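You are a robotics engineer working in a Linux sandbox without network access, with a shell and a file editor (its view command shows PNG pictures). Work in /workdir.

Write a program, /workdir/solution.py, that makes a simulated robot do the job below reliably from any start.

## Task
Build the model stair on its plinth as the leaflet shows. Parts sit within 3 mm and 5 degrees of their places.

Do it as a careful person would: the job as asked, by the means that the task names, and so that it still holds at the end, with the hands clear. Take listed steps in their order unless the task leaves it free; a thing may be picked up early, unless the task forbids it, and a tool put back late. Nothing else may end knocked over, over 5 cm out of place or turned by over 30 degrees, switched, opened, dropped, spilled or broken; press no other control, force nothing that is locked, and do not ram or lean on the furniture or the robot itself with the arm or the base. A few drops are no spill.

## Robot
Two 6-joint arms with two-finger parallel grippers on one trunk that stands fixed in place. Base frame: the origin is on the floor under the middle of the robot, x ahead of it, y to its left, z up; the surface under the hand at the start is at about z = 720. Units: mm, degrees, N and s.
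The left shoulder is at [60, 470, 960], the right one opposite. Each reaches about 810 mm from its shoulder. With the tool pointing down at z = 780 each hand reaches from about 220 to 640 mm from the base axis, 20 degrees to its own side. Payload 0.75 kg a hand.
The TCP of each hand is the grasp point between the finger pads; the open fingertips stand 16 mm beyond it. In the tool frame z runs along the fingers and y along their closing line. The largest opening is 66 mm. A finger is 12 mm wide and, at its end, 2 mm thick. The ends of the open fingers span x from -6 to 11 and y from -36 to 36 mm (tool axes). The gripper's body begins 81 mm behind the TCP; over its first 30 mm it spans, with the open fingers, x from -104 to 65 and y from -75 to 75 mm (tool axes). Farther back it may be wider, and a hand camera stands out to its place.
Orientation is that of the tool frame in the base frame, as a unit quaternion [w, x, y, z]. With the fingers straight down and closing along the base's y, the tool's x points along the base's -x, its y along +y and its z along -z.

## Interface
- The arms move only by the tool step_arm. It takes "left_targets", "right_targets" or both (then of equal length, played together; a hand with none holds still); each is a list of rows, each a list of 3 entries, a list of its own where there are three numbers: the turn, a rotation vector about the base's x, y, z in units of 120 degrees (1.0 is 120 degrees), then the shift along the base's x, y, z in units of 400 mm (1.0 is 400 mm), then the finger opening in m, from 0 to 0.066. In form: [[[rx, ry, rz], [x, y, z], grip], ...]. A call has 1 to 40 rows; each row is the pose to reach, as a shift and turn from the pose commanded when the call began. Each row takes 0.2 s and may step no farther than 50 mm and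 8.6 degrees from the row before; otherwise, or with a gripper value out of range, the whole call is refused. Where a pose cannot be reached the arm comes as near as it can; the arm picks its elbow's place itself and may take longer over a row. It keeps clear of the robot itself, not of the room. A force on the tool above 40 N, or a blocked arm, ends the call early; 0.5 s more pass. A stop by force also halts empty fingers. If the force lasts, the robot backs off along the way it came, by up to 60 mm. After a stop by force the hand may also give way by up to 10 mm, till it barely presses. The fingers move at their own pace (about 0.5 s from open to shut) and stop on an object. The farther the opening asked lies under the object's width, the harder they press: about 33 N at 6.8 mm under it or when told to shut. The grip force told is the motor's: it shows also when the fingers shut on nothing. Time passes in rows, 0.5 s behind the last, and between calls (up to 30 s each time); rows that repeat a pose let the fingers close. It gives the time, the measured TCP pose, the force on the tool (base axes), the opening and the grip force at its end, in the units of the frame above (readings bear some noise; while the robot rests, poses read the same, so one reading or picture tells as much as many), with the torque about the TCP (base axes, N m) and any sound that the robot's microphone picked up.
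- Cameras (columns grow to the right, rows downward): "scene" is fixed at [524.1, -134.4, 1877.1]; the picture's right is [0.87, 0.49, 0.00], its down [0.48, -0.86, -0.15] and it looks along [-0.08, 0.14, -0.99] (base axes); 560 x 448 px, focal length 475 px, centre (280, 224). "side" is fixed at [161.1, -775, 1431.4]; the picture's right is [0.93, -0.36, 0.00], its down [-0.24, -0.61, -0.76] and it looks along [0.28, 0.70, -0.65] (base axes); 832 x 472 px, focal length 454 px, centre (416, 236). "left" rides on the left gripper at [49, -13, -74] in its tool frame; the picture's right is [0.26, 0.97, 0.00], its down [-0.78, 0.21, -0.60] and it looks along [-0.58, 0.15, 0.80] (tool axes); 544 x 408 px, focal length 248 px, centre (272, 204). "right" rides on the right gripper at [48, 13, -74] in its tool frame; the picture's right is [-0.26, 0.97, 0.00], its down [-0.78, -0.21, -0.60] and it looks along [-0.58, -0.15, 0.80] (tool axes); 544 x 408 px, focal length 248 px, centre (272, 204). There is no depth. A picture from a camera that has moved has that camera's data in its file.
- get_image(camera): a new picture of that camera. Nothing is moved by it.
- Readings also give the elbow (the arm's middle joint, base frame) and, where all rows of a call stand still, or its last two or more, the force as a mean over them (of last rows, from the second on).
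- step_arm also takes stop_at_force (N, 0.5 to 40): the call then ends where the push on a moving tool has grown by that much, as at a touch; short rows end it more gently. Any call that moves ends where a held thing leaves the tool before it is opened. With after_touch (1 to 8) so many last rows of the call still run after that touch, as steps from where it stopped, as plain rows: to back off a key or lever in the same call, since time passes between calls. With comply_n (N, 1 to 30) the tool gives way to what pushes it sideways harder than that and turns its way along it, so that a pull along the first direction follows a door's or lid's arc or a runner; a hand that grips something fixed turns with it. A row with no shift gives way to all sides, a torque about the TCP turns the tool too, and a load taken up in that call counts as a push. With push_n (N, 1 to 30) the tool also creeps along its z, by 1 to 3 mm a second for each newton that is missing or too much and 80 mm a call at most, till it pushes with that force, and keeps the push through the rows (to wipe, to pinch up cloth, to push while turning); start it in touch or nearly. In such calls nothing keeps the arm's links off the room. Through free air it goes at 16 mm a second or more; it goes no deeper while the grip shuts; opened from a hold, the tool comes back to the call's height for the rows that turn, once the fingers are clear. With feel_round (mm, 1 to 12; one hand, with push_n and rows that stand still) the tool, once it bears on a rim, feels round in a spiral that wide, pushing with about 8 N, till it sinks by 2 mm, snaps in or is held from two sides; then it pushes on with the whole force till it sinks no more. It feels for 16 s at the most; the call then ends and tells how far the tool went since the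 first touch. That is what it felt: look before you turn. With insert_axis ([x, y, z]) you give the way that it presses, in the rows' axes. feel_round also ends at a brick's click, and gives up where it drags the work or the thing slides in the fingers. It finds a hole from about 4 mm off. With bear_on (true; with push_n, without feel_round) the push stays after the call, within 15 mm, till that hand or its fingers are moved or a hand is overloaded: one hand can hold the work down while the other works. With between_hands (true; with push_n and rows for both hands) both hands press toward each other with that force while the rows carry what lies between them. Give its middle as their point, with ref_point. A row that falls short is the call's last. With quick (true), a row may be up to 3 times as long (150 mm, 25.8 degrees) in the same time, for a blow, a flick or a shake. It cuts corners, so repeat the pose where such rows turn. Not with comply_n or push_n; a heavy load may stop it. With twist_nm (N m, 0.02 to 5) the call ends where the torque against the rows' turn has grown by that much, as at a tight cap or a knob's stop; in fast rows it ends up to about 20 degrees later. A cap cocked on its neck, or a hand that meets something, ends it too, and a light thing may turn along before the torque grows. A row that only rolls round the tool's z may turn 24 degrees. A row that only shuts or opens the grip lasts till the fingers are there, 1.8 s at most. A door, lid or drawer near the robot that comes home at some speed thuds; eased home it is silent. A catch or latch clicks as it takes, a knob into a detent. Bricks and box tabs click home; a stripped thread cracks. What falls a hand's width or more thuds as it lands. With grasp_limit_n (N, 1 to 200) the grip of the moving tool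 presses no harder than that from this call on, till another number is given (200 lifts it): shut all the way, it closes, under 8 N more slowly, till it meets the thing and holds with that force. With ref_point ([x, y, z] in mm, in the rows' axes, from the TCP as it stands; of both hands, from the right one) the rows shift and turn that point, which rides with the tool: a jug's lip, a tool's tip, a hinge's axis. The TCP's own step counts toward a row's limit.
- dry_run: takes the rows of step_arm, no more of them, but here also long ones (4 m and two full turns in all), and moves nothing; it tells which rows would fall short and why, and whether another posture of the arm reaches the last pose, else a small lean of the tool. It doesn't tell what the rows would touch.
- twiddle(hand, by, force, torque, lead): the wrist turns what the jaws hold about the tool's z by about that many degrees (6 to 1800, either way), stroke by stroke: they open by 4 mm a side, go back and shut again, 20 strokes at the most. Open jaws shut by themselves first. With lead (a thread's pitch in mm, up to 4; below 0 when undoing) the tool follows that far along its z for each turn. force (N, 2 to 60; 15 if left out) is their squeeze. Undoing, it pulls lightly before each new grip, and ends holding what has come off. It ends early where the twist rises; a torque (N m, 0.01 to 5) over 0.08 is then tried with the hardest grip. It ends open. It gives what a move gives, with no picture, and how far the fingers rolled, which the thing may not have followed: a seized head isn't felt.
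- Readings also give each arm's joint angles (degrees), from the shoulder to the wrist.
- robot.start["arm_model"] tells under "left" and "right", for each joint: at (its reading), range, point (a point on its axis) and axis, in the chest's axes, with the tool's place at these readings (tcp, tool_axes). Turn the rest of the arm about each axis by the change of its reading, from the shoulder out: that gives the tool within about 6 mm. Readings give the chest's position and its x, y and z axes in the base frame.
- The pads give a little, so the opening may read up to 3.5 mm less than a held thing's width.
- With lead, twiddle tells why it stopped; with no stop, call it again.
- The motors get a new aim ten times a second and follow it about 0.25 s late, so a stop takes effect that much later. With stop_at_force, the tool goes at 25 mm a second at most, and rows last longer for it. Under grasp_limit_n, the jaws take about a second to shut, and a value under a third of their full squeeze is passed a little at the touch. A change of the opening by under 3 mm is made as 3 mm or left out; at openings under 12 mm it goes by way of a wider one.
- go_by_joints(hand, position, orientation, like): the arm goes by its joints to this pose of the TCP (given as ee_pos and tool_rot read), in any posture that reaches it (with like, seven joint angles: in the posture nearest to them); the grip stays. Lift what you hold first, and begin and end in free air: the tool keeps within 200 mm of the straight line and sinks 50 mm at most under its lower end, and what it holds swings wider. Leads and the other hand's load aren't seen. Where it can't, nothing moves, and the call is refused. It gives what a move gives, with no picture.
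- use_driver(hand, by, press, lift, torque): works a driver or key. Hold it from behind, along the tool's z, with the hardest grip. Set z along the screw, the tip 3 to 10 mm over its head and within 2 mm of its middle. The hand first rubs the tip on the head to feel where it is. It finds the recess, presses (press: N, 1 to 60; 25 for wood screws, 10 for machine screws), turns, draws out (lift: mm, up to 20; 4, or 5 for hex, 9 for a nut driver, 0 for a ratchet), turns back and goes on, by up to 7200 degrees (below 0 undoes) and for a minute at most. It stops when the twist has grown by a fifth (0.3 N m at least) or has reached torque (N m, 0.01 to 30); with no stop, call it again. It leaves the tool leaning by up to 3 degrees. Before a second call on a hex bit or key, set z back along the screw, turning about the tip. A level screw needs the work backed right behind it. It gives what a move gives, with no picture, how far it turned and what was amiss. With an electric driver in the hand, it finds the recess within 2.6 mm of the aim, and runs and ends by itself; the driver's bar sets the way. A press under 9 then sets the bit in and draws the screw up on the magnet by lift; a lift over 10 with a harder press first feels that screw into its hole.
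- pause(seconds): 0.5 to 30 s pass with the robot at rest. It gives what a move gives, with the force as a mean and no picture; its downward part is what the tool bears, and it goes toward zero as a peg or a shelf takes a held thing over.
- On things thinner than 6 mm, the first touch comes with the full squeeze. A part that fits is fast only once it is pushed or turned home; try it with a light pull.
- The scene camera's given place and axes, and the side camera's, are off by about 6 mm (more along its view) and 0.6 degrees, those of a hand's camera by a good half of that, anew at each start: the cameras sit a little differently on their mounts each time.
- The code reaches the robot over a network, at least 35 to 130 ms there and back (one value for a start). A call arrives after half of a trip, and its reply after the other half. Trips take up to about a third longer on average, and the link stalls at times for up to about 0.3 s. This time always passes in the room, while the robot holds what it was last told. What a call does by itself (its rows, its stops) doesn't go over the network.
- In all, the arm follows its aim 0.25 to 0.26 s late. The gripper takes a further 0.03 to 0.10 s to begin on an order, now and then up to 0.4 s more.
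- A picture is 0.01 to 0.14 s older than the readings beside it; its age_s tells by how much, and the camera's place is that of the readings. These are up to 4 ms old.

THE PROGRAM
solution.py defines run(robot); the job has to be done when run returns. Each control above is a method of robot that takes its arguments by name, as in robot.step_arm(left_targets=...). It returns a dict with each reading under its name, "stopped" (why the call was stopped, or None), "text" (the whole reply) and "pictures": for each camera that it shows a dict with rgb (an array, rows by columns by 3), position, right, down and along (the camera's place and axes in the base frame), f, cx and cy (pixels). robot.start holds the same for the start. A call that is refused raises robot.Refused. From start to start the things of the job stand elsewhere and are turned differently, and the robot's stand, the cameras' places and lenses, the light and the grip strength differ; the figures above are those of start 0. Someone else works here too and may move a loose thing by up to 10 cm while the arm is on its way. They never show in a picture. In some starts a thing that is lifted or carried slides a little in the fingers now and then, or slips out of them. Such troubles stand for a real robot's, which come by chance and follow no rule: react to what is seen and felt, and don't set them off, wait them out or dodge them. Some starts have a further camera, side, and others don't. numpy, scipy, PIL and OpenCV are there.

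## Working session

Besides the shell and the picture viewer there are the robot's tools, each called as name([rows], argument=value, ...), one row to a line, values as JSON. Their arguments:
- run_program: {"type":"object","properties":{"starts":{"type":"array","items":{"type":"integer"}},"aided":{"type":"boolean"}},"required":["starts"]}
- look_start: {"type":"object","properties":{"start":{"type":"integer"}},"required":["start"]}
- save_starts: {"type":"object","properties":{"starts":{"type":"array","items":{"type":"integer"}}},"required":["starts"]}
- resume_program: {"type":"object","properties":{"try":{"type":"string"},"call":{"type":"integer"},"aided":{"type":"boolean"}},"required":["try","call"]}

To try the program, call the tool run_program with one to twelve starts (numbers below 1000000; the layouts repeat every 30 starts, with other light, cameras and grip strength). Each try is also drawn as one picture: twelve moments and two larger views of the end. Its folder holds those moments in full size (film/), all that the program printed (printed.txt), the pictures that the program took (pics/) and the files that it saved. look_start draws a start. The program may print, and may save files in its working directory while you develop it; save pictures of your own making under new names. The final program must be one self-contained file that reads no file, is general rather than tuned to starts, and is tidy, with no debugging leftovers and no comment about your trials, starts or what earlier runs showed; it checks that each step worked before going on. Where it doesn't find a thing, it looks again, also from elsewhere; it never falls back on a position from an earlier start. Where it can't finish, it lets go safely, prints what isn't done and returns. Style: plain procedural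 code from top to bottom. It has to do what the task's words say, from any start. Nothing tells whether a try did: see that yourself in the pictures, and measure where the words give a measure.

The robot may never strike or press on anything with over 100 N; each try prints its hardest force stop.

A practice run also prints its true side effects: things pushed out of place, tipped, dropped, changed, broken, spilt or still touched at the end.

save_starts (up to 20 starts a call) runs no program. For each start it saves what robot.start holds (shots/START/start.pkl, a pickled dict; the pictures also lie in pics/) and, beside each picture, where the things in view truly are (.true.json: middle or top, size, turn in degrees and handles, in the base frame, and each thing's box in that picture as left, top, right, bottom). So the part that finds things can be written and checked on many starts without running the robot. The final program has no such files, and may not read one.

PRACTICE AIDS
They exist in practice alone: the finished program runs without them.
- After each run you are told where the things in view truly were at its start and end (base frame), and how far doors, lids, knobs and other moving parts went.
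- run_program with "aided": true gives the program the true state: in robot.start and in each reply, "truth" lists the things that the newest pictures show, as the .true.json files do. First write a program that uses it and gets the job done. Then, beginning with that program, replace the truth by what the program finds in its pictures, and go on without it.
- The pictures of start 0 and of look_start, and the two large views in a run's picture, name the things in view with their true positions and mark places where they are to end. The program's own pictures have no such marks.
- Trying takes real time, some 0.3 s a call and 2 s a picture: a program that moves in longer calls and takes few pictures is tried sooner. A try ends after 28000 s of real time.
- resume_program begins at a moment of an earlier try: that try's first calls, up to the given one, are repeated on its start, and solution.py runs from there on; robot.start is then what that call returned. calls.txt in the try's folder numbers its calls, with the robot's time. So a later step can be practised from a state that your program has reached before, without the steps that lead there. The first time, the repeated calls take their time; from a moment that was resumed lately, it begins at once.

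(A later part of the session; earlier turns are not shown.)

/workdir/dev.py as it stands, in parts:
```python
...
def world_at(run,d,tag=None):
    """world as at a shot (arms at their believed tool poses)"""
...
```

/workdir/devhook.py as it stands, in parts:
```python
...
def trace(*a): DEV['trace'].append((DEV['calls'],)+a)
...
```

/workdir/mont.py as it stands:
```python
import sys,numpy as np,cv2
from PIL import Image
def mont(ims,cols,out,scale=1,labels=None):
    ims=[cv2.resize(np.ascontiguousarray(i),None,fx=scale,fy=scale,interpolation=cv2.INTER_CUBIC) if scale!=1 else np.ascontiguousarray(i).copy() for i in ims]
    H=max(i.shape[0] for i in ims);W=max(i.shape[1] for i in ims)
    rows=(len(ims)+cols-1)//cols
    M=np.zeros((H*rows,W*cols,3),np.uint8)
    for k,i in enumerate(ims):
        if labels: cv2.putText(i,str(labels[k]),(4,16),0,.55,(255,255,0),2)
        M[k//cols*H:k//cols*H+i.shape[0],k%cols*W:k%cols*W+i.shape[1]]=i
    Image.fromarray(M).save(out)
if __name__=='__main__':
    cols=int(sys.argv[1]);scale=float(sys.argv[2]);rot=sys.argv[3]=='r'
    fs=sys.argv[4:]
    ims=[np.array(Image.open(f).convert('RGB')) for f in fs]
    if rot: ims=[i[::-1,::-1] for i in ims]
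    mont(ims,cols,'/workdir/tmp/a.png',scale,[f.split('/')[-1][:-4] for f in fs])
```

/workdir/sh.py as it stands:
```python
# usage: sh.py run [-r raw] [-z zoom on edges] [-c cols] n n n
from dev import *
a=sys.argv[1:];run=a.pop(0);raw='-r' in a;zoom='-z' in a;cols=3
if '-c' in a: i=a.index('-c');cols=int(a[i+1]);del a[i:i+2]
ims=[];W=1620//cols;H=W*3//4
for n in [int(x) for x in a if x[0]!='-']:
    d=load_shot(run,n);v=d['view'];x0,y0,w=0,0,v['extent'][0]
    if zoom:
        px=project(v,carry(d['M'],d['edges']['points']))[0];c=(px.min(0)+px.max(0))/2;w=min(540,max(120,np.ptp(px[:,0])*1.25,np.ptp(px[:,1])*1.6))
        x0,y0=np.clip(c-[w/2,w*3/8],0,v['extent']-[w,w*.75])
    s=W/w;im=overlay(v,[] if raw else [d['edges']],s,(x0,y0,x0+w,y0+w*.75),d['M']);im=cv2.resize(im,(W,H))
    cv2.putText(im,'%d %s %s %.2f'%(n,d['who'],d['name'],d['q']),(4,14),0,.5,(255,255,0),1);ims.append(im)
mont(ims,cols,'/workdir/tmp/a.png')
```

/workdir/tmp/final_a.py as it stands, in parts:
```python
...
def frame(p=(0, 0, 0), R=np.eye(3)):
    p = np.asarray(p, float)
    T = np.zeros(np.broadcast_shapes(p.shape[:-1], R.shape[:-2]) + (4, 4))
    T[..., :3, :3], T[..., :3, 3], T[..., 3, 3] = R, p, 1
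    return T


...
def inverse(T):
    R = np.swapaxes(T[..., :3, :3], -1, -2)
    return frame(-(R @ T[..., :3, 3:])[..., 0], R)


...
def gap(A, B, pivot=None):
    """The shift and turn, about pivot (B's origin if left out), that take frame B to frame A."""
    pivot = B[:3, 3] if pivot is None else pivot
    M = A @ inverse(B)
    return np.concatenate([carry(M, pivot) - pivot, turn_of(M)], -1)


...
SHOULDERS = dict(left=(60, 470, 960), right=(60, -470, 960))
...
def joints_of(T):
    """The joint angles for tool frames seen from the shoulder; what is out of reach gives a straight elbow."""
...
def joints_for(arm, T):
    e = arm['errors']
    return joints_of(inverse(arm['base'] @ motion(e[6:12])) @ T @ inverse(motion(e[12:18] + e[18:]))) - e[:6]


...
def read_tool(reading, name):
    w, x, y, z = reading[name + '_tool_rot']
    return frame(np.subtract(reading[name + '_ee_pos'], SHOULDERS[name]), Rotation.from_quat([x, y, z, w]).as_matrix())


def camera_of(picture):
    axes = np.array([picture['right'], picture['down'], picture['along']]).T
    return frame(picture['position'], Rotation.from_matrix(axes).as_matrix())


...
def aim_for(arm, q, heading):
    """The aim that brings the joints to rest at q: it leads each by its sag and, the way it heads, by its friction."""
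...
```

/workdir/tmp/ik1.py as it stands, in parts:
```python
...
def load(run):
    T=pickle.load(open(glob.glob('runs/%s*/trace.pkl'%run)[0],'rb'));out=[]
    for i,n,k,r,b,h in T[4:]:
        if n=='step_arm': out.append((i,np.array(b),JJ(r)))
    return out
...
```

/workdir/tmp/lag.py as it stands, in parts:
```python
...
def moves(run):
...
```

View /workdir/tmp/a.png

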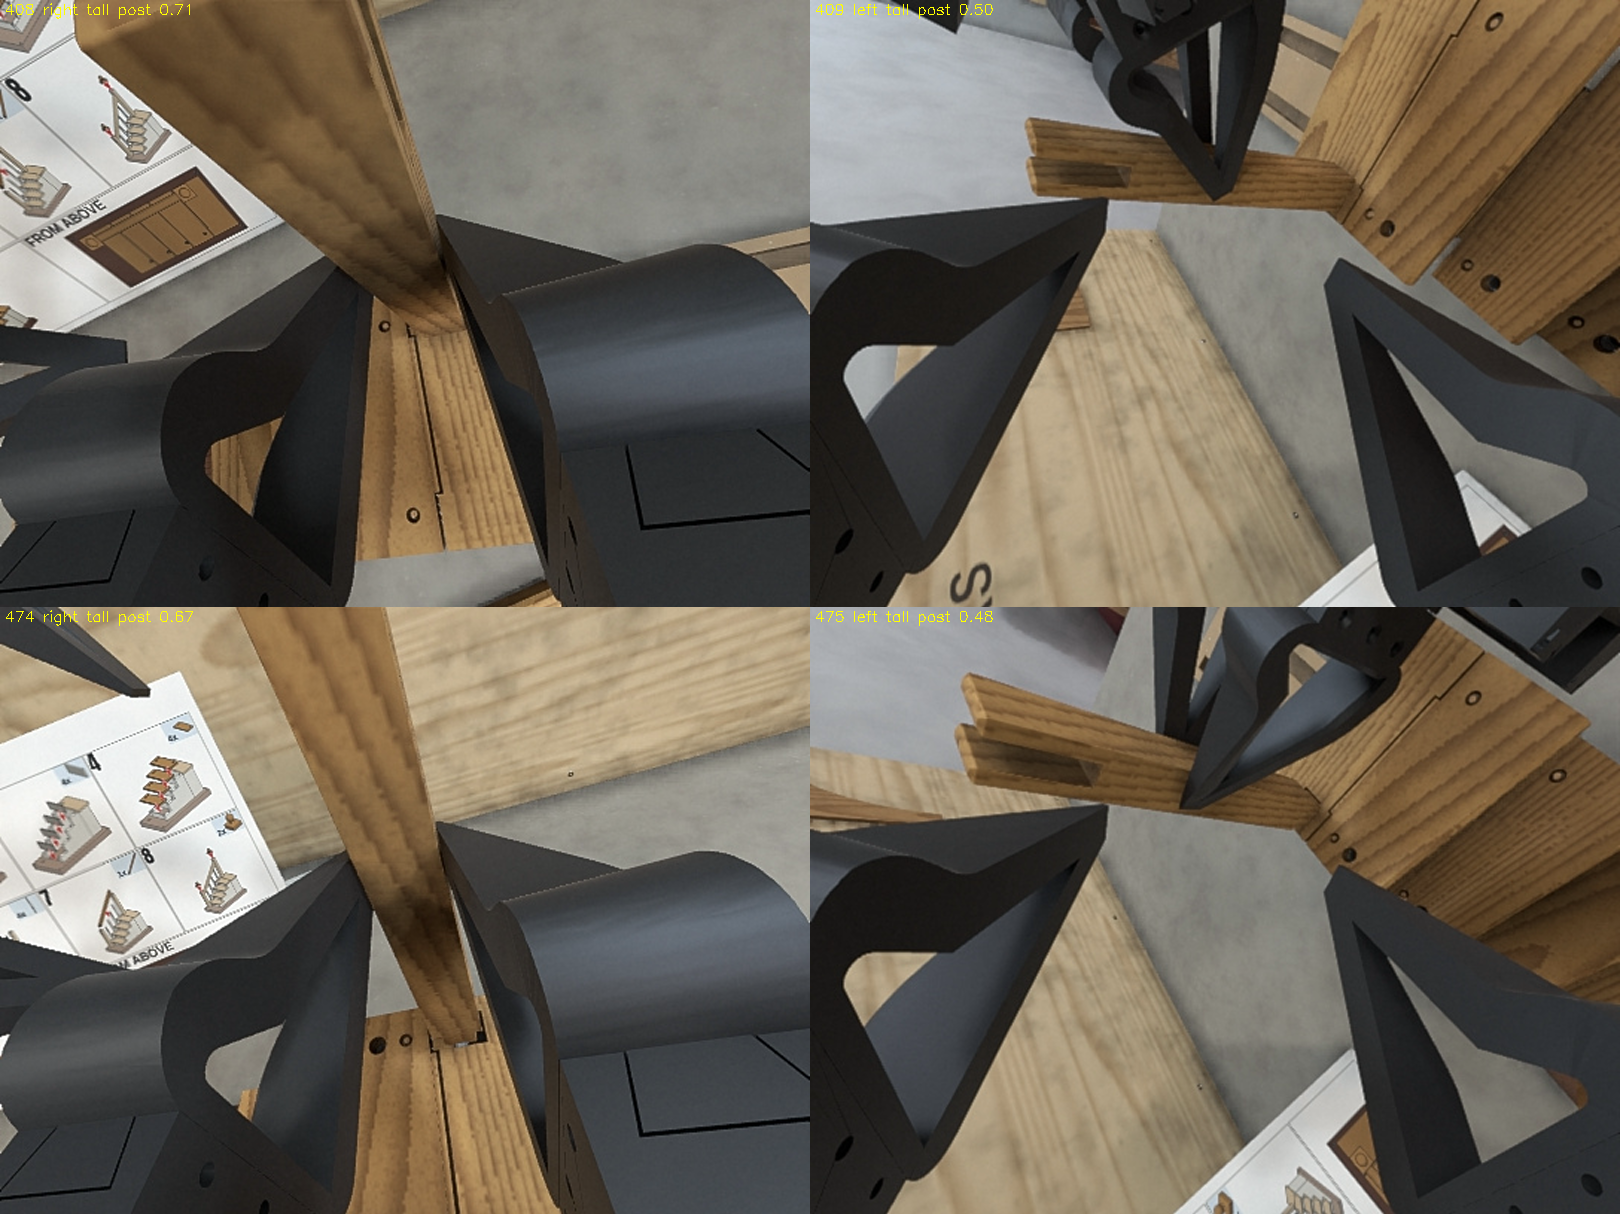

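```bash
cd /workdir && awk -F'[][ ]' '$2>=284 && $2<=316' runs/034_start14/log.txt | cut -c1-170; cat tmp/lag.py | head -30; OMP_NUM_THREADS=1 python3 - <<'E'
import pickle,numpy as np
np.set_printoptions(precision=2,suppress=True,linewidth=200)
for t in 'riser_1 riser_2 riser_3 riser_4'.split():
    w=pickle.load(open('/workdir/runs/034_start14/st/%s.pkl'%t,'rb'))
    a=w['arms']['left'];print(t,a['sag'],a['play'],w['errors'][:24])
E
```

```text
[284 572|324]    wider riser 2 0.79 0.79 [ 0.96  0.    3.14 -0.15 -7.36 -0.19]
[284 572|324]    #170 left riser 2 n 56 q 0.86 x [ 1.12 -0.48  1.54  0.36 -1.76 -0.97] sd [1.03 0.63 3.47 0.82 5.37 1.02]
[284 572|324]    #171 right riser 2 n 72 q 0.77 x [ 0.23  0.19  0.93 -0.35 -6.13  0.89] sd [0.47 0.68 0.64 0.62 1.12 0.75]
[284 572|324]   lower 3 21.16 0.79 h 31.2 off [ 3.2  -1.16 25.44 -0.19 -8.16 -0.13] F [2.2, -1.7, -0.7]
[287 577|327]    #172 left None n 691 q 0.81 x [ 0.05 -0.23  0.1   0.02 -0.01 -0.  ] sd [0.07 0.09 0.13 0.06 0.07 0.05]
[287 577|327]    #173 right None n 385 q 0.82 x [ 0.15  0.21  0.09 -0.02 -0.05 -0.01] sd [0.12 0.19 0.19 0.07 0.09 0.07]
[287 577|327]    #174 left riser 2 n 55 q 0.84 x [-0.    0.02  0.   -0.05  0.   -0.  ] sd [0.34 0.18 0.78 0.42 1.09 0.56]
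[287 577|327]    #175 right riser 2 n 75 q 0.64 x [-0.16  0.07  0.2   0.08 -0.22  0.07] sd [0.32 0.33 0.37 0.42 0.69 0.55]
[287 577|327]   at 0.72 [-0.24 -3.63 45.59 -0.57 -0.57 -0.28]
[290 579|329]    #176 left None n 692 q 0.81 x [-0.03 -0.08 -0.2   0.01  0.01  0.01] sd [0.06 0.09 0.11 0.05 0.06 0.04]
[290 579|329]    #177 right None n 364 q 0.81 x [ 0.1   0.08 -0.   -0.02 -0.02 -0.  ] sd [0.11 0.18 0.18 0.07 0.09 0.06]
[290 579|329]    #178 left riser 2 n 54 q 0.87 x [-0.01  0.01 -0.   -0.06  0.    0.01] sd [0.29 0.13 0.44 0.33 0.67 0.46]
[290 579|329]    #179 right riser 2 n 77 q 0.66 x [-0.11  0.05  0.1   0.06  0.14 -0.02] sd [0.28 0.29 0.31 0.34 0.56 0.46]
[290 579|329]   at 0.74 [-0.58 -2.85 42.66 -0.22  0.01 -0.18]
[294 583|332]    #180 left riser 2 n 55 q 0.88 x [-0.    0.01 -0.01 -0.06 -0.02 -0.03] sd [0.48 0.15 0.59 0.35 0.87 0.45]
[294 583|332]    #181 right riser 2 n 79 q 0.72 x [-0.03 -0.21 -0.54  0.08  0.06 -0.04] sd [0.42 0.46 0.43 0.38 0.66 0.45]
[294 583|332]   lower 0 28.42 0.8 h 31.91 off [ 0.79 -2.46 31.6  -0.45 -0.45 -0.06] F [-14.7, 12.5, -1.3]
[297 586|334]    #182 left riser 2 n 55 q 0.87 x [ 0.02  0.06 -0.06 -0.1   0.06  0.05] sd [0.53 0.16 0.66 0.36 0.94 0.45]
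[297 586|334]    #183 right riser 2 n 73 q 0.76 x [-0.31 -0.03 -0.22  0.1   0.62 -0.13] sd [0.47 0.53 0.47 0.4  0.71 0.46]
[297 586|334]   lower 0 23.91 0.84 h 29.58 off [ 1.8  -2.98 29.54 -0.68 -0.06 -0.26] F [-6.4, 6.1, 0.3]
[300 588|336]    #184 left riser 2 n 55 q 0.88 x [ 0.22  0.06 -0.04 -0.07  0.1   0.1 ] sd [0.37 0.17 0.71 0.36 0.97 0.45]
[300 588|336]    #185 right riser 2 n 75 q 0.76 x [-0.21 -0.   -0.23  0.11  0.59 -0.12] sd [0.44 0.58 0.5  0.41 0.72 0.46]
[300 588|336]   lower 1 21.58 0.83 h 29.69 off [ 2.86 -2.98 29.45 -0.87 -0.34 -0.04] F [13.4, -13.8, 4.0]
[303 595|341]    #186 left riser 2 n 56 q 0.89 x [-0.17 -0.01 -0.01 -0.05 -0.02 -0.02] sd [0.35 0.18 0.75 0.37 0.98 0.44]
[303 595|341]    #187 right riser 2 n 73 q 0.81 x [-0.18  0.06  0.07  0.08  0.36 -0.08] sd [0.42 0.62 0.53 0.42 0.72 0.46]
[303 595|341]   lower 2 21.69 0.86 h 29.1 off [ 2.68 -2.4  28.68 -0.74 -0.6  -0.2 ] F [0.2, -0.5, 2.0]
[306 603|346]    #188 left riser 2 n 56 q 0.87 x [ 0.26 -0.12  0.18 -0.07 -0.12 -0.15] sd [0.37 0.18 0.78 0.37 0.99 0.44]
[306 603|346]    #189 right riser 2 n 73 q 0.82 x [ 0.11  0.01  0.11  0.03 -0.68  0.09] sd [0.43 0.66 0.55 0.44 0.71 0.47]
[306 603|346]   lower 3 21.1 0.86 h 28.89 off [ 2.58 -2.67 27.74 -0.52 -1.66  0.  ] F [1.5, -1.3, 1.0]
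[309 605|348]    #190 left None n 671 q 0.77 x [-0.35 -0.02 -0.08  0.01  0.07 -0.02] sd [0.07 0.09 0.13 0.06 0.08 0.05]
[309 605|348]    #191 right None n 374 q 0.83 x [ 0.12 -0.1   0.05 -0.02 -0.02 -0.01] sd [0.12 0.19 0.19 0.07 0.09 0.06]
[309 605|348]    #192 left riser 2 n 56 q 0.85 x [ 0.01 -0.04  0.03 -0.03 -0.01 -0.03] sd [0.32 0.14 0.54 0.31 0.69 0.38]
[309 605|348]    #193 right riser 2 n 81 q 0.63 x [-0.13  0.09  0.3   0.04 -0.26  0.06] sd [0.3  0.29 0.33 0.32 0.54 0.38]
[309 605|348]   at 0.73 [-0.36 -2.   45.61 -0.24 -0.54 -0.06]
[312 607|350]    #194 left None n 672 q 0.77 x [ 0.02 -0.01 -0.08  0.02  0.01 -0.  ] sd [0.07 0.08 0.1  0.05 0.06 0.05]
[312 607|350]    #195 right None n 353 q 0.82 x [ 0.03 -0.06  0.01 -0.02 -0.   -0.01] sd [0.11 0.17 0.17 0.07 0.08 0.06]
[312 607|350]    wider riser 2 0.68 0.69 [-0.42  0.07  0.51  0.03 -0.8   0.12]
[312 607|350]    #196 left riser 2 n 56 q 0.85 x [-0.02 -0.02  0.01 -0.03 -0.01 -0.01] sd [0.29 0.13 0.39 0.27 0.54 0.34]
[312 607|350]    #197 right riser 2 n 81 q 0.58 x [-0.08  0.07  0.15  0.05 -0.13  0.04] sd [0.27 0.26 0.28 0.29 0.46 0.35]
[312 607|350]   at 0.68 [-0.2  -2.47 43.41 -0.42 -0.5  -0.13]
[316 612|353]    #198 left riser 2 n 54 q 0.85 x [-0.    0.08 -0.08 -0.02  0.05  0.06] sd [0.48 0.15 0.58 0.33 0.82 0.4 ]
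[316 612|353]    #199 right riser 2 n 74 q 0.71 x [-0.43  0.04 -0.07  0.07  0.47 -0.08] sd [0.43 0.45 0.43 0.36 0.67 0.41]
[316 612|353]   lower 0 23.18 0.8 h 30.34 off [ 2.02 -0.92 30.15 -0.41 -0.28  0.13] F [-14.8, 14.1, 1.2]
import sys;sys.path.insert(0,'/workdir')
from dev import *
def moves(run):
    tr=pickle.load(open(glob.glob('/workdir/runs/%s*/trace.pkl'%run)[0],'rb'))
    last={};out=[]
    for c,n,k,r,b,held in tr:
        if 'left_ee_pos' not in r: continue
        q={a:joints_of(read_tool(r,a)) for a in SHOULDERS}
        if n=='step_arm' and b is not None and last:
            a='left' if 'left_targets' in k else 'right'
            out.append(dict(c=c,arm=a,q0=last[a],q=q[a],b=b,held=held and held[a],f=np.array(r[a+'_ft_force']),t=r['clock'],w=r[a+'_width']))
        last=q
    return out
Z=dict(sag=np.zeros(6),play=np.zeros(6))
if __name__=='__main__':
  for run in sys.argv[1:]:
    M=moves(run);rows=[]
    for m in M:
        b=m['b']
        if len(b)<4 or np.abs(b-b[0]).max()<1e-9: continue
        lead=b[-2];h=np.sign(lead-b[-1])*(np.abs(lead-b[-1])>0.03)
        res=lead-aim_for(Z,m['q'],h)   # extra lead that was needed
        moved=(m['q']-m['q0'])*h>0.12
        rows.append((m['c'],m['arm'],h,res,moved,size((m['q']-m['q0'])*LEVERS),m['held']))
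    print(run,len(rows))
    for j in range(6):
        same=[];opp=[];al=[]
        for a,b in zip(rows,rows[1:]):
            if a[1]==b[1] and b[5]<80 and a[4][j] and b[4][j] and not b[6]:
                (same if a[2][j]==b[2][j] else opp).append((a[3][j],b[3][j]))
riser_1 [-0.01 -0.11  0.07  0.02  0.02  0.06] [ 0.   -0.04  0.04 -0.03  0.01  0.02] [ 0.47  0.11 -0.23 -3.43  1.91  1.35 10.65  0.5   2.96 -0.25 -0.01  0.15  0.23 -0.49  0.38  0.16 -0.1   0.02 -0.06 -0.07 -0.04  0.05 -0.04  0.01]
riser_2 [ 0.04 -0.3   0.4   0.04 -0.2  -0.08] [ 0.02  0.   -0.02 -0.03  0.11 -0.03] [ 0.45  0.08 -0.19 -3.44  1.91  1.35 10.95  0.31  2.85 -0.24 -0.01  0.15  0.22 -0.68  0.15  0.16 -0.09  0.02 -0.09 -0.43  0.05 -0.06  0.03 -0.02]
riser_3 [ 0.   -0.1   0.15 -0.    0.05 -0.01] [ 0.03 -0.03  0.02 -0.04  0.06 -0.01] [ 0.45  0.16 -0.23 -3.44  1.9   1.31 10.94  0.43  3.27 -0.25 -0.02  0.15  0.19 -0.73  0.14  0.17 -0.08  0.03 -0.02 -0.19  0.16  0.   -0.   -0.06]
riser_4 [ 0.02 -0.24  0.27 -0.17  0.04  0.1 ] [ 0.02 -0.03  0.   -0.06 -0.03  0.05] [ 0.46  0.17 -0.23 -3.43  1.9   1.31 10.88  0.36  3.27 -0.26 -0.02  0.15  0.17 -0.74  0.12  0.17 -0.08  0.03 -0.11 -0.08  0.01  0.    0.01 -0.05]
```

```bash
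cd /workdir && cat dev.py | head -40; cat > tmp/j2.py <<'E'
import sys;sys.path.insert(0,'/workdir/tmp')
from lag import *
M={m['c']:m for m in moves('034_start14')}
for c,n,h in((266,161,41),(285,175,44),(288,179,41),(307,193,44),(310,197,41)):
    try:
        w=world_at('034_start14',n,'riser 2')
    except Exception as e: print(e);continue
    w=w[0] if isinstance(w,tuple) else w
    s=pickle.load(open('/workdir/runs/034_start14/dbg/%d.pkl'%n,'rb'))
    T,wd,q=s['poses']['left'];P=s['poses']['riser 2'][0];part=w['parts'][3]
    arm=w['arms']['left'];g=inverse(T)@P
    q2=joints_for(arm,T);goal=joints_for(arm,frame((0,0,h))@part['place']@inverse(g))-(q2-q)
    m=M[c];nom=m['b'][-1]-(aim_for(Z,m['q'],0)-m['q'])
    print(c,'q',q,'read',m['q']-q,'q-goal',q-goal,'nom-goal',nom-goal,gap(P,part['place'])[:3])
E
OMP_NUM_THREADS=1 python3 tmp/j2.py
```

```text
import sys,pickle,glob,time
sys.path.insert(0,'/workdir')
from mont import mont
RESUME=None;LAST=99
for _f in sorted(glob.glob('/workdir/src/*.py'))+['/workdir/devhook.py']: exec(compile(open(_f).read(),_f,'exec'),globals())
DEV['save']=False
def load_shot(run,n):
    d=pickle.load(open(glob.glob('/workdir/runs/%s*/dbg/%d.pkl'%(run,n))[0],'rb'))
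    v=view_of(dict(rgb=cv2.imdecode(d['png'],1),f=d['f'],cx=d['centre'][0]+.5,cy=d['centre'][1]+.5),d['T'])
    d['view']=v;d['edges']={k:(x.astype(float) if x.dtype==np.float32 else x) for k,x in d['edges'].items()};d['edges']['view']=v
    return d
def world_at(run,d,tag=None):
    """world as at a shot (arms at their believed tool poses)"""
    world=dict(parts=parts_list(),fixed=[(f,np.eye(4)) for f in [PLINTH]+RACKS])
    load_state(world,sorted(glob.glob('/workdir/runs/%s*/st/%s.pkl'%(run,tag or '*')))[0])
    P=d['poses']
    for n,a in world['arms'].items():
        a['width']=P[n][1];a['q']=joints_for(a,P[n][0]);a['held']=None
    for p in world['parts']:
        p['T']=None
        if p['name'] in P:
            T,p['done'],p['holder']=P[p['name']]
            p['T']=T if not p['holder'] else inverse(P[p['holder']][0])@T
            if p['holder']: world['arms'][p['holder']]['held']=p
    return world
list index out of range
list index out of range
list index out of range
list index out of range
list index out of range
```

```bash
cd /workdir && sed -i "s/w=world_at('034_start14',n,'riser 2')/w=world_at('034_start14',load_shot('034_start14',n),'riser_2')/" tmp/j2.py; OMP_NUM_THREADS=1 python3 tmp/j2.py
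```

```text
266 q [-43.23  53.29  49.64  17.93  59.33 132.06] read [ 0.1  -0.02  0.    0.01  0.2   0.04] q-goal [ 0.05  0.08 -0.21  0.09 -0.31  0.04] nom-goal [-0.01 -0.09  0.09 -0.06 -0.01 -0.05] [ 1.87 -0.79 41.84]
285 q [-42.1   58.09  38.37  11.95  69.67 136.4 ] read [ 0.11  0.04 -0.14  0.03  0.27  0.01] q-goal [-0.16 -0.23  0.26 -0.27 -0.74  0.1 ] nom-goal [-0.01 -0.17  0.36 -0.13 -0.25 -0.06] [-0.12 -3.67 45.41]
288 q [-42.07  58.79  37.5   11.91  70.38 136.42] read [ 0.12 -0.09  0.12 -0.03  0.16  0.11] q-goal [-0.19  0.1  -0.46 -0.12  0.08 -0.  ] nom-goal [-0.03 -0.15  0.26 -0.08 -0.15 -0.07] [-0.49 -2.88 42.56]
307 q [-42.29  57.18  40.28  12.99  68.38 135.34] read [ 0.13  0.01 -0.07 -0.06  0.21  0.06] q-goal [-0.15 -0.2   0.19  0.01 -0.38 -0.1 ] nom-goal [ 0.02 -0.11  0.26 -0.09 -0.17 -0.04] [-0.27 -2.05 45.36]
310 q [-42.21  57.49  40.1   12.7   68.24 135.53] read [ 0.16  0.   -0.07 -0.17  0.18  0.29] q-goal [-0.15 -0.37  0.37 -0.07 -0.58 -0.07] nom-goal [-0.   -0.23  0.51 -0.05 -0.32 -0.09] [-0.14 -2.5  43.29]
```

```bash
cd /workdir && cat > tmp/j3.py <<'E'
import sys;sys.path.insert(0,'/workdir')
from dev import *
for run in sys.argv[1:]:
    tr=pickle.load(open(glob.glob('/workdir/runs/%s*/trace.pkl'%run)[0],'rb'))
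    w=pickle.load(open(glob.glob('/workdir/runs/%s*/st/riser_1.pkl'%run)[0],'rb'))
    last=None;out={'left':[],'right':[]}
    for c,n,k,r,b,held in tr:
        if n=='step_arm': last=(r,'left' if 'left_targets' in k else 'right')
        if n=='get_image' and last and k['camera']==last[1]:
            a=last[1];T=inverse(frame(SHOULDERS[a]))@camera_of(r['cams'][a])@inverse(w['arms'][a]['read_mount'])
            R=read_tool(last[0],a)
            out[a].append(np.r_[gap(inverse(R)@T,np.eye(4)),joints_of(T)-joints_of(R)])
    for a in out: print(run,a,len(out[a]),'mean',np.mean(out[a],0),'\n      sd',np.std(out[a],0))
print([t[3] for t in tr if t[1]=='get_image'][5])
E
OMP_NUM_THREADS=1 python3 tmp/j3.py 034_start14 034_start0 034_start7 033_start6
```

```text
034_start14 left 389 mean [-0.38  0.95  0.03 -0.08  0.08  0.08 -0.02 -0.03  0.19 -0.03 -0.04  0.15] 
      sd [0.27 0.33 0.18 0.07 0.08 0.07 0.07 0.1  0.21 0.2  0.13 0.31]
034_start14 right 114 mean [ 0.37  0.46  0.21 -0.13  0.04 -0.09 -0.03  0.03 -0.06 -0.05  0.03 -0.08] 
      sd [0.3  0.3  0.24 0.07 0.07 0.07 0.03 0.07 0.12 0.15 0.14 0.15]
034_start0 left 134 mean [ 0.17 -0.26 -0.06  0.    0.   -0.04  0.03  0.06 -0.1   0.06  0.04 -0.07] 
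      sd [0.4  0.35 0.32 0.06 0.07 0.07 0.05 0.11 0.23 0.1  0.14 0.14]
034_start0 right 148 mean [ 0.51 -0.53  0.09 -0.02  0.   -0.06  0.01  0.09 -0.24  0.11  0.06 -0.21] 
      sd [0.24 0.31 0.2  0.08 0.06 0.06 0.05 0.1  0.19 0.13 0.11 0.16]
034_start7 left 68 mean [-0.26  0.19 -0.25  0.07  0.08  0.09 -0.05 -0.07  0.24 -0.14 -0.04  0.22] 
      sd [0.43 0.32 0.21 0.07 0.07 0.07 0.07 0.14 0.29 0.3  0.2  0.41]
034_start7 right 245 mean [ 0.25  0.35  0.11  0.06  0.09 -0.04 -0.04 -0.04  0.12 -0.17 -0.11  0.09] 
      sd [0.28 0.29 0.21 0.06 0.07 0.07 0.04 0.07 0.13 0.18 0.13 0.18]
033_start6 left 136 mean [-0.19  0.32 -0.19  0.   -0.15  0.04 -0.02 -0.09  0.19 -0.04 -0.08  0.06] 
      sd [0.66 0.42 0.4  0.08 0.11 0.06 0.07 0.1  0.21 0.22 0.19 0.17]
033_start6 right 103 mean [-0.8   0.72 -0.32 -0.1  -0.22 -0.   -0.01 -0.13  0.22  0.12  0.02 -0.01] 
      sd [0.34 0.39 0.25 0.08 0.08 0.08 0.04 0.11 0.22 0.21 0.15 0.17]
{'stopped': None, 'taken': '', 'cams': {'left': {'position': array([395.5, 552. , 881.3]), 'right': array([-0.93,  0.03, -0.37]), 'down': array([ 0.23,  0.84, -0.5 ]), 'along': array([ 0.29, -0.55, -0.78]), 'f': 248.2, 'cx': 272.0, 'cy': 204.0, 'age_s': 0.047}}}
```

```bash
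cd /workdir && cat > tmp/j4.py <<'E'
import sys;sys.path.insert(0,'/workdir')
from dev import *
np.set_printoptions(precision=3)
for run in sys.argv[1:]:
    tr=pickle.load(open(glob.glob('/workdir/runs/%s*/trace.pkl'%run)[0],'rb'))
    w=pickle.load(open(glob.glob('/workdir/runs/%s*/st/riser_1.pkl'%run)[0],'rb'))
    last=None;out={'left':[],'right':[]};rest={'left':[],'right':[]}
    for c,n,k,r,b,held in tr:
        if n=='step_arm':
            me='left' if 'left_targets' in k else 'right'
            if last and last[1]==me:
                o='left' if me=='right' else 'right'
                rest[o].append(gap(inverse(read_tool(last[0],o))@read_tool(r,o),np.eye(4)))
            last=(r,me)
        if n=='get_image' and last and k['camera']!=last[1] and k['camera']!='scene':
            a=k['camera'];T=inverse(frame(SHOULDERS[a]))@camera_of(r['cams'][a])@inverse(w['arms'][a]['read_mount'])
            R=read_tool(last[0],a)
            out[a].append(gap(inverse(R)@T,np.eye(4)))
    for a in out: print(run,a,len(out[a]),'mean',np.mean(out[a],0),'sd',np.std(out[a],0),'\n   rest diff sd',np.std(rest[a],0),'median abs',np.median(np.abs(rest[a]),0))
print([t[3] for t in tr if t[1]=='get_image'][5]['cams'], [t[3] for t in tr if t[1]=='step_arm'][5])
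E
OMP_NUM_THREADS=1 python3 tmp/j4.py 034_start14 034_start0 033_start6; python3 - <<'E'
import pickle,glob
f=sorted(glob.glob('/workdir/shots/*/start.pkl'))[0];s=pickle.load(open(f,'rb'));print(f,{k:v for k,v in s.items() if k.startswith('left')},{k:v for k,v in s['pictures']['left'].items() if k!='rgb'})
E
```

```text
034_start14 left 74 mean [-0.394  0.871  0.019 -0.097  0.075  0.083] sd [0.227 0.267 0.207 0.066 0.063 0.067] 
   rest diff sd [0.187 0.161 0.135 0.04  0.043 0.046] median abs [0.033 0.02  0.047 0.    0.    0.   ]
034_start14 right 331 mean [ 0.3    0.488  0.188 -0.128  0.027 -0.11 ] sd [0.314 0.311 0.234 0.07  0.063 0.046] 
   rest diff sd [0.14  0.144 0.122 0.044 0.032 0.041] median abs [0.04  0.023 0.042 0.    0.    0.   ]
034_start0 left 110 mean [ 0.169  0.074 -0.207 -0.008  0.036 -0.064] sd [0.406 0.419 0.213 0.058 0.058 0.044] 
   rest diff sd [0.161 0.143 0.125 0.045 0.041 0.043] median abs [0.033 0.043 0.045 0.    0.    0.   ]
034_start0 right 85 mean [ 0.49  -0.46   0.116  0.034 -0.005 -0.066] sd [0.226 0.326 0.157 0.086 0.059 0.047] 
   rest diff sd [0.14  0.169 0.136 0.041 0.036 0.051] median abs [0.04  0.061 0.059 0.    0.    0.   ]
033_start6 left 74 mean [-0.349  0.439 -0.408 -0.026 -0.156 -0.03 ] sd [0.59  0.445 0.247 0.062 0.077 0.052] 
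   rest diff sd [0.143 0.129 0.14  0.051 0.037 0.038] median abs [0.032 0.017 0.059 0.    0.    0.   ]
033_start6 right 85 mean [-0.528  0.548 -0.397 -0.102 -0.178  0.039] sd [0.324 0.404 0.176 0.095 0.087 0.069] 
   rest diff sd [0.171 0.118 0.114 0.051 0.043 0.039] median abs [0.051 0.029 0.059 0.    0.    0.   ]
{'left': {'position': array([395.5, 552. , 881.3]), 'right': array([-0.929,  0.029, -0.37 ]), 'down': array([ 0.225,  0.836, -0.5  ]), 'along': array([ 0.295, -0.548, -0.783]), 'f': 248.2, 'cx': 272.0, 'cy': 204.0, 'age_s': 0.047}} {'stopped': None, 'clock': 36.3, 'left_ee_pos': [489.3, 337.5, 867.9], 'left_tool_rot': [0.028, 0.958, 0.118, -0.262], 'left_ft_force': [7.8, -1.4, -0.5], 'left_torque': [0.12, 0.06, -0.07], 'left_width': 66.1, 'left_finger_force': 0.1, 'left_joint angles': [11.7, 44.8, 0.0, 62.9, 12.5, 100.1, -155.1], 'left_elbow': [307.9, 418.9, 1130.7], 'right_ee_pos': [240.9, -471.4, 1047.9], 'right_tool_rot': [0.131, 0.001, 0.991, 0.001], 'right_ft_force': [-0.3, 0.9, 0.4], 'right_torque': [-0.04, 0.02, -0.01], 'right_width': 66.1, 'right_finger_force': 0.1, 'right_joint angles': [-0.6, -45.0, 0.0, 129.9, 0.2, 80.0, -0.6], 'right_elbow': [-110.1, -468.1, 1213.9], "left joints allow a turn about the tool's z of": [20.0, -330.0], 'cams': None}
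/workdir/shots/0/start.pkl {'left_ee_pos': [324.7, 137.9, 994.5], 'left_tool_rot': [-0.005, 0.001, 1.0, 0.007], 'left_ft_force': [-0.2, 0.7, -0.1], 'left_torque': [0.05, 0.04, -0.01], 'left_width': 66.0, 'left_finger_force': 0.1, 'left_joint angles': [51.4, 14.2, 0.0, 83.9, 0.0, 82.9, 51.2], 'left_elbow': [142.0, 367.2, 1236.0]} {'position': array([ 277.3,  124.3, 1068.1]), 'right': array([-0.2518,  0.9676,  0.0166]), 'down': array([0.7823, 0.1935, 0.5921]), 'along': array([ 0.5697,  0.162 , -0.8057]), 'f': 248.2, 'cx': 272.0, 'cy': 204.0, 'age_s': 0.035}
```

```bash
cd /workdir && cat > tmp/j5.py <<'E'
import sys;sys.path.insert(0,'/workdir')
from dev import *
np.set_printoptions(precision=2)
for run in sys.argv[1:]:
    tr=pickle.load(open(glob.glob('/workdir/runs/%s*/trace.pkl'%run)[0],'rb'))
    w=pickle.load(open(glob.glob('/workdir/runs/%s*/st/riser_1.pkl'%run)[0],'rb'))
    last=None;out={'left':[],'right':[]}
    for c,n,k,r,b,held in tr:
        if n=='step_arm': last=r
        if n=='get_image' and last and k['camera']!='scene':
            a=k['camera'];T=inverse(frame(SHOULDERS[a]))@camera_of(r['cams'][a])@inverse(w['arms'][a]['read_mount'])
            R=read_tool(last,a)
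            out[a].append((gap(inverse(R)@T,np.eye(4)),R,joints_of(T)-joints_of(R),joints_of(R)))
    for a in out:
        d=np.array([o[0] for o in out[a]]);R=np.array([o[1][:3,:3] for o in out[a]])
        res=[]
        for sl in (slice(0,3),slice(3,6)):
            A=np.concatenate([np.tile(np.eye(3),(len(d),1,1)),R.transpose(0,2,1)],2).reshape(-1,6);y=d[:,sl].ravel()
            x=np.linalg.lstsq(A,y,rcond=None)[0];res.append((x,(y-A@x).reshape(-1,3).std(0)))
        print(run,a,'sd',d.std(0),'step sd',np.diff(d,axis=0).std(0)/1.414,'\n   fit',res)
        e=np.array([o[2] for o in out[a]]);print('   joint',e.mean(0),e.std(0))
E
OMP_NUM_THREADS=1 python3 tmp/j5.py 034_start14 034_start0 033_start6
```

```text
034_start14 left sd [0.26 0.32 0.19 0.07 0.07 0.07] step sd [0.19 0.18 0.16 0.06 0.05 0.06] 
   fit [(array([-0.2 ,  0.92, -0.54,  0.07, -0.42, -0.55]), array([0.18, 0.16, 0.17])), (array([-0.08,  0.04,  0.04, -0.05, -0.08, -0.03]), array([0.05, 0.05, 0.06]))]
   joint [-0.02 -0.03  0.18 -0.05 -0.04  0.17] [0.07 0.1  0.2  0.21 0.13 0.3 ]
034_start14 right sd [0.31 0.31 0.24 0.07 0.06 0.05] step sd [0.14 0.15 0.13 0.04 0.04 0.04] 
   fit [(array([ 0.28,  0.26,  0.17,  0.34, -0.32, -0.01]), array([0.15, 0.16, 0.18])), (array([-0.1 ,  0.01, -0.06, -0.05, -0.07, -0.03]), array([0.05, 0.04, 0.05]))]
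   joint [-0.03  0.04 -0.08 -0.06  0.04 -0.08] [0.03 0.07 0.13 0.2  0.14 0.19]
034_start0 left sd [0.41 0.41 0.29 0.06 0.07 0.06] step sd [0.21 0.21 0.19 0.05 0.05 0.05] 
   fit [(array([ 0.49, -0.15, -0.62,  0.43,  0.02, -0.71]), array([0.17, 0.16, 0.17])), (array([ 0.03,  0.02, -0.12,  0.05, -0.03, -0.08]), array([0.05, 0.05, 0.06]))]
   joint [ 0.04  0.04 -0.06  0.04  0.06 -0.06] [0.04 0.09 0.19 0.1  0.12 0.12]
034_start0 right sd [0.23 0.32 0.18 0.08 0.06 0.05] step sd [0.17 0.2  0.15 0.06 0.05 0.05] 
   fit [(array([ 0.42, -0.39, -0.14,  0.34,  0.26,  0.01]), array([0.16, 0.18, 0.15])), (array([ 0.02, -0.02, -0.13,  0.05, -0.03, -0.08]), array([0.06, 0.05, 0.05]))]
   joint [ 0.01  0.08 -0.2   0.06  0.03 -0.15] [0.05 0.1  0.21 0.15 0.12 0.19]
033_start6 left sd [0.64 0.43 0.37 0.08 0.1  0.07] step sd [0.28 0.24 0.23 0.06 0.06 0.05] 
   fit [(array([-0.22,  0.22, -0.84, -0.53, -0.07, -0.82]), array([0.22, 0.17, 0.24])), (array([-0.  , -0.19,  0.08, -0.04,  0.12,  0.03]), array([0.06, 0.06, 0.05]))]
   joint [-0.01 -0.09  0.18 -0.03 -0.06  0.05] [0.07 0.09 0.19 0.22 0.19 0.17]
033_start6 right sd [0.36 0.41 0.22 0.09 0.09 0.08] step sd [0.21 0.2  0.18 0.05 0.05 0.06] 
   fit [(array([-0.51,  0.58, -0.11, -0.44, -0.37, -0.12]), array([0.2 , 0.16, 0.18])), (array([-0.11, -0.16,  0.01, -0.05,  0.11,  0.04]), array([0.05, 0.04, 0.06]))]
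   joint [-0.01 -0.11  0.17  0.1   0.01 -0.03] [0.04 0.1  0.19 0.27 0.15 0.24]
```

```bash
cd /workdir && OMP_NUM_THREADS=1 python3 sh.py 034_start5 -r -c 2 803 807
```

```text
(no output)
```

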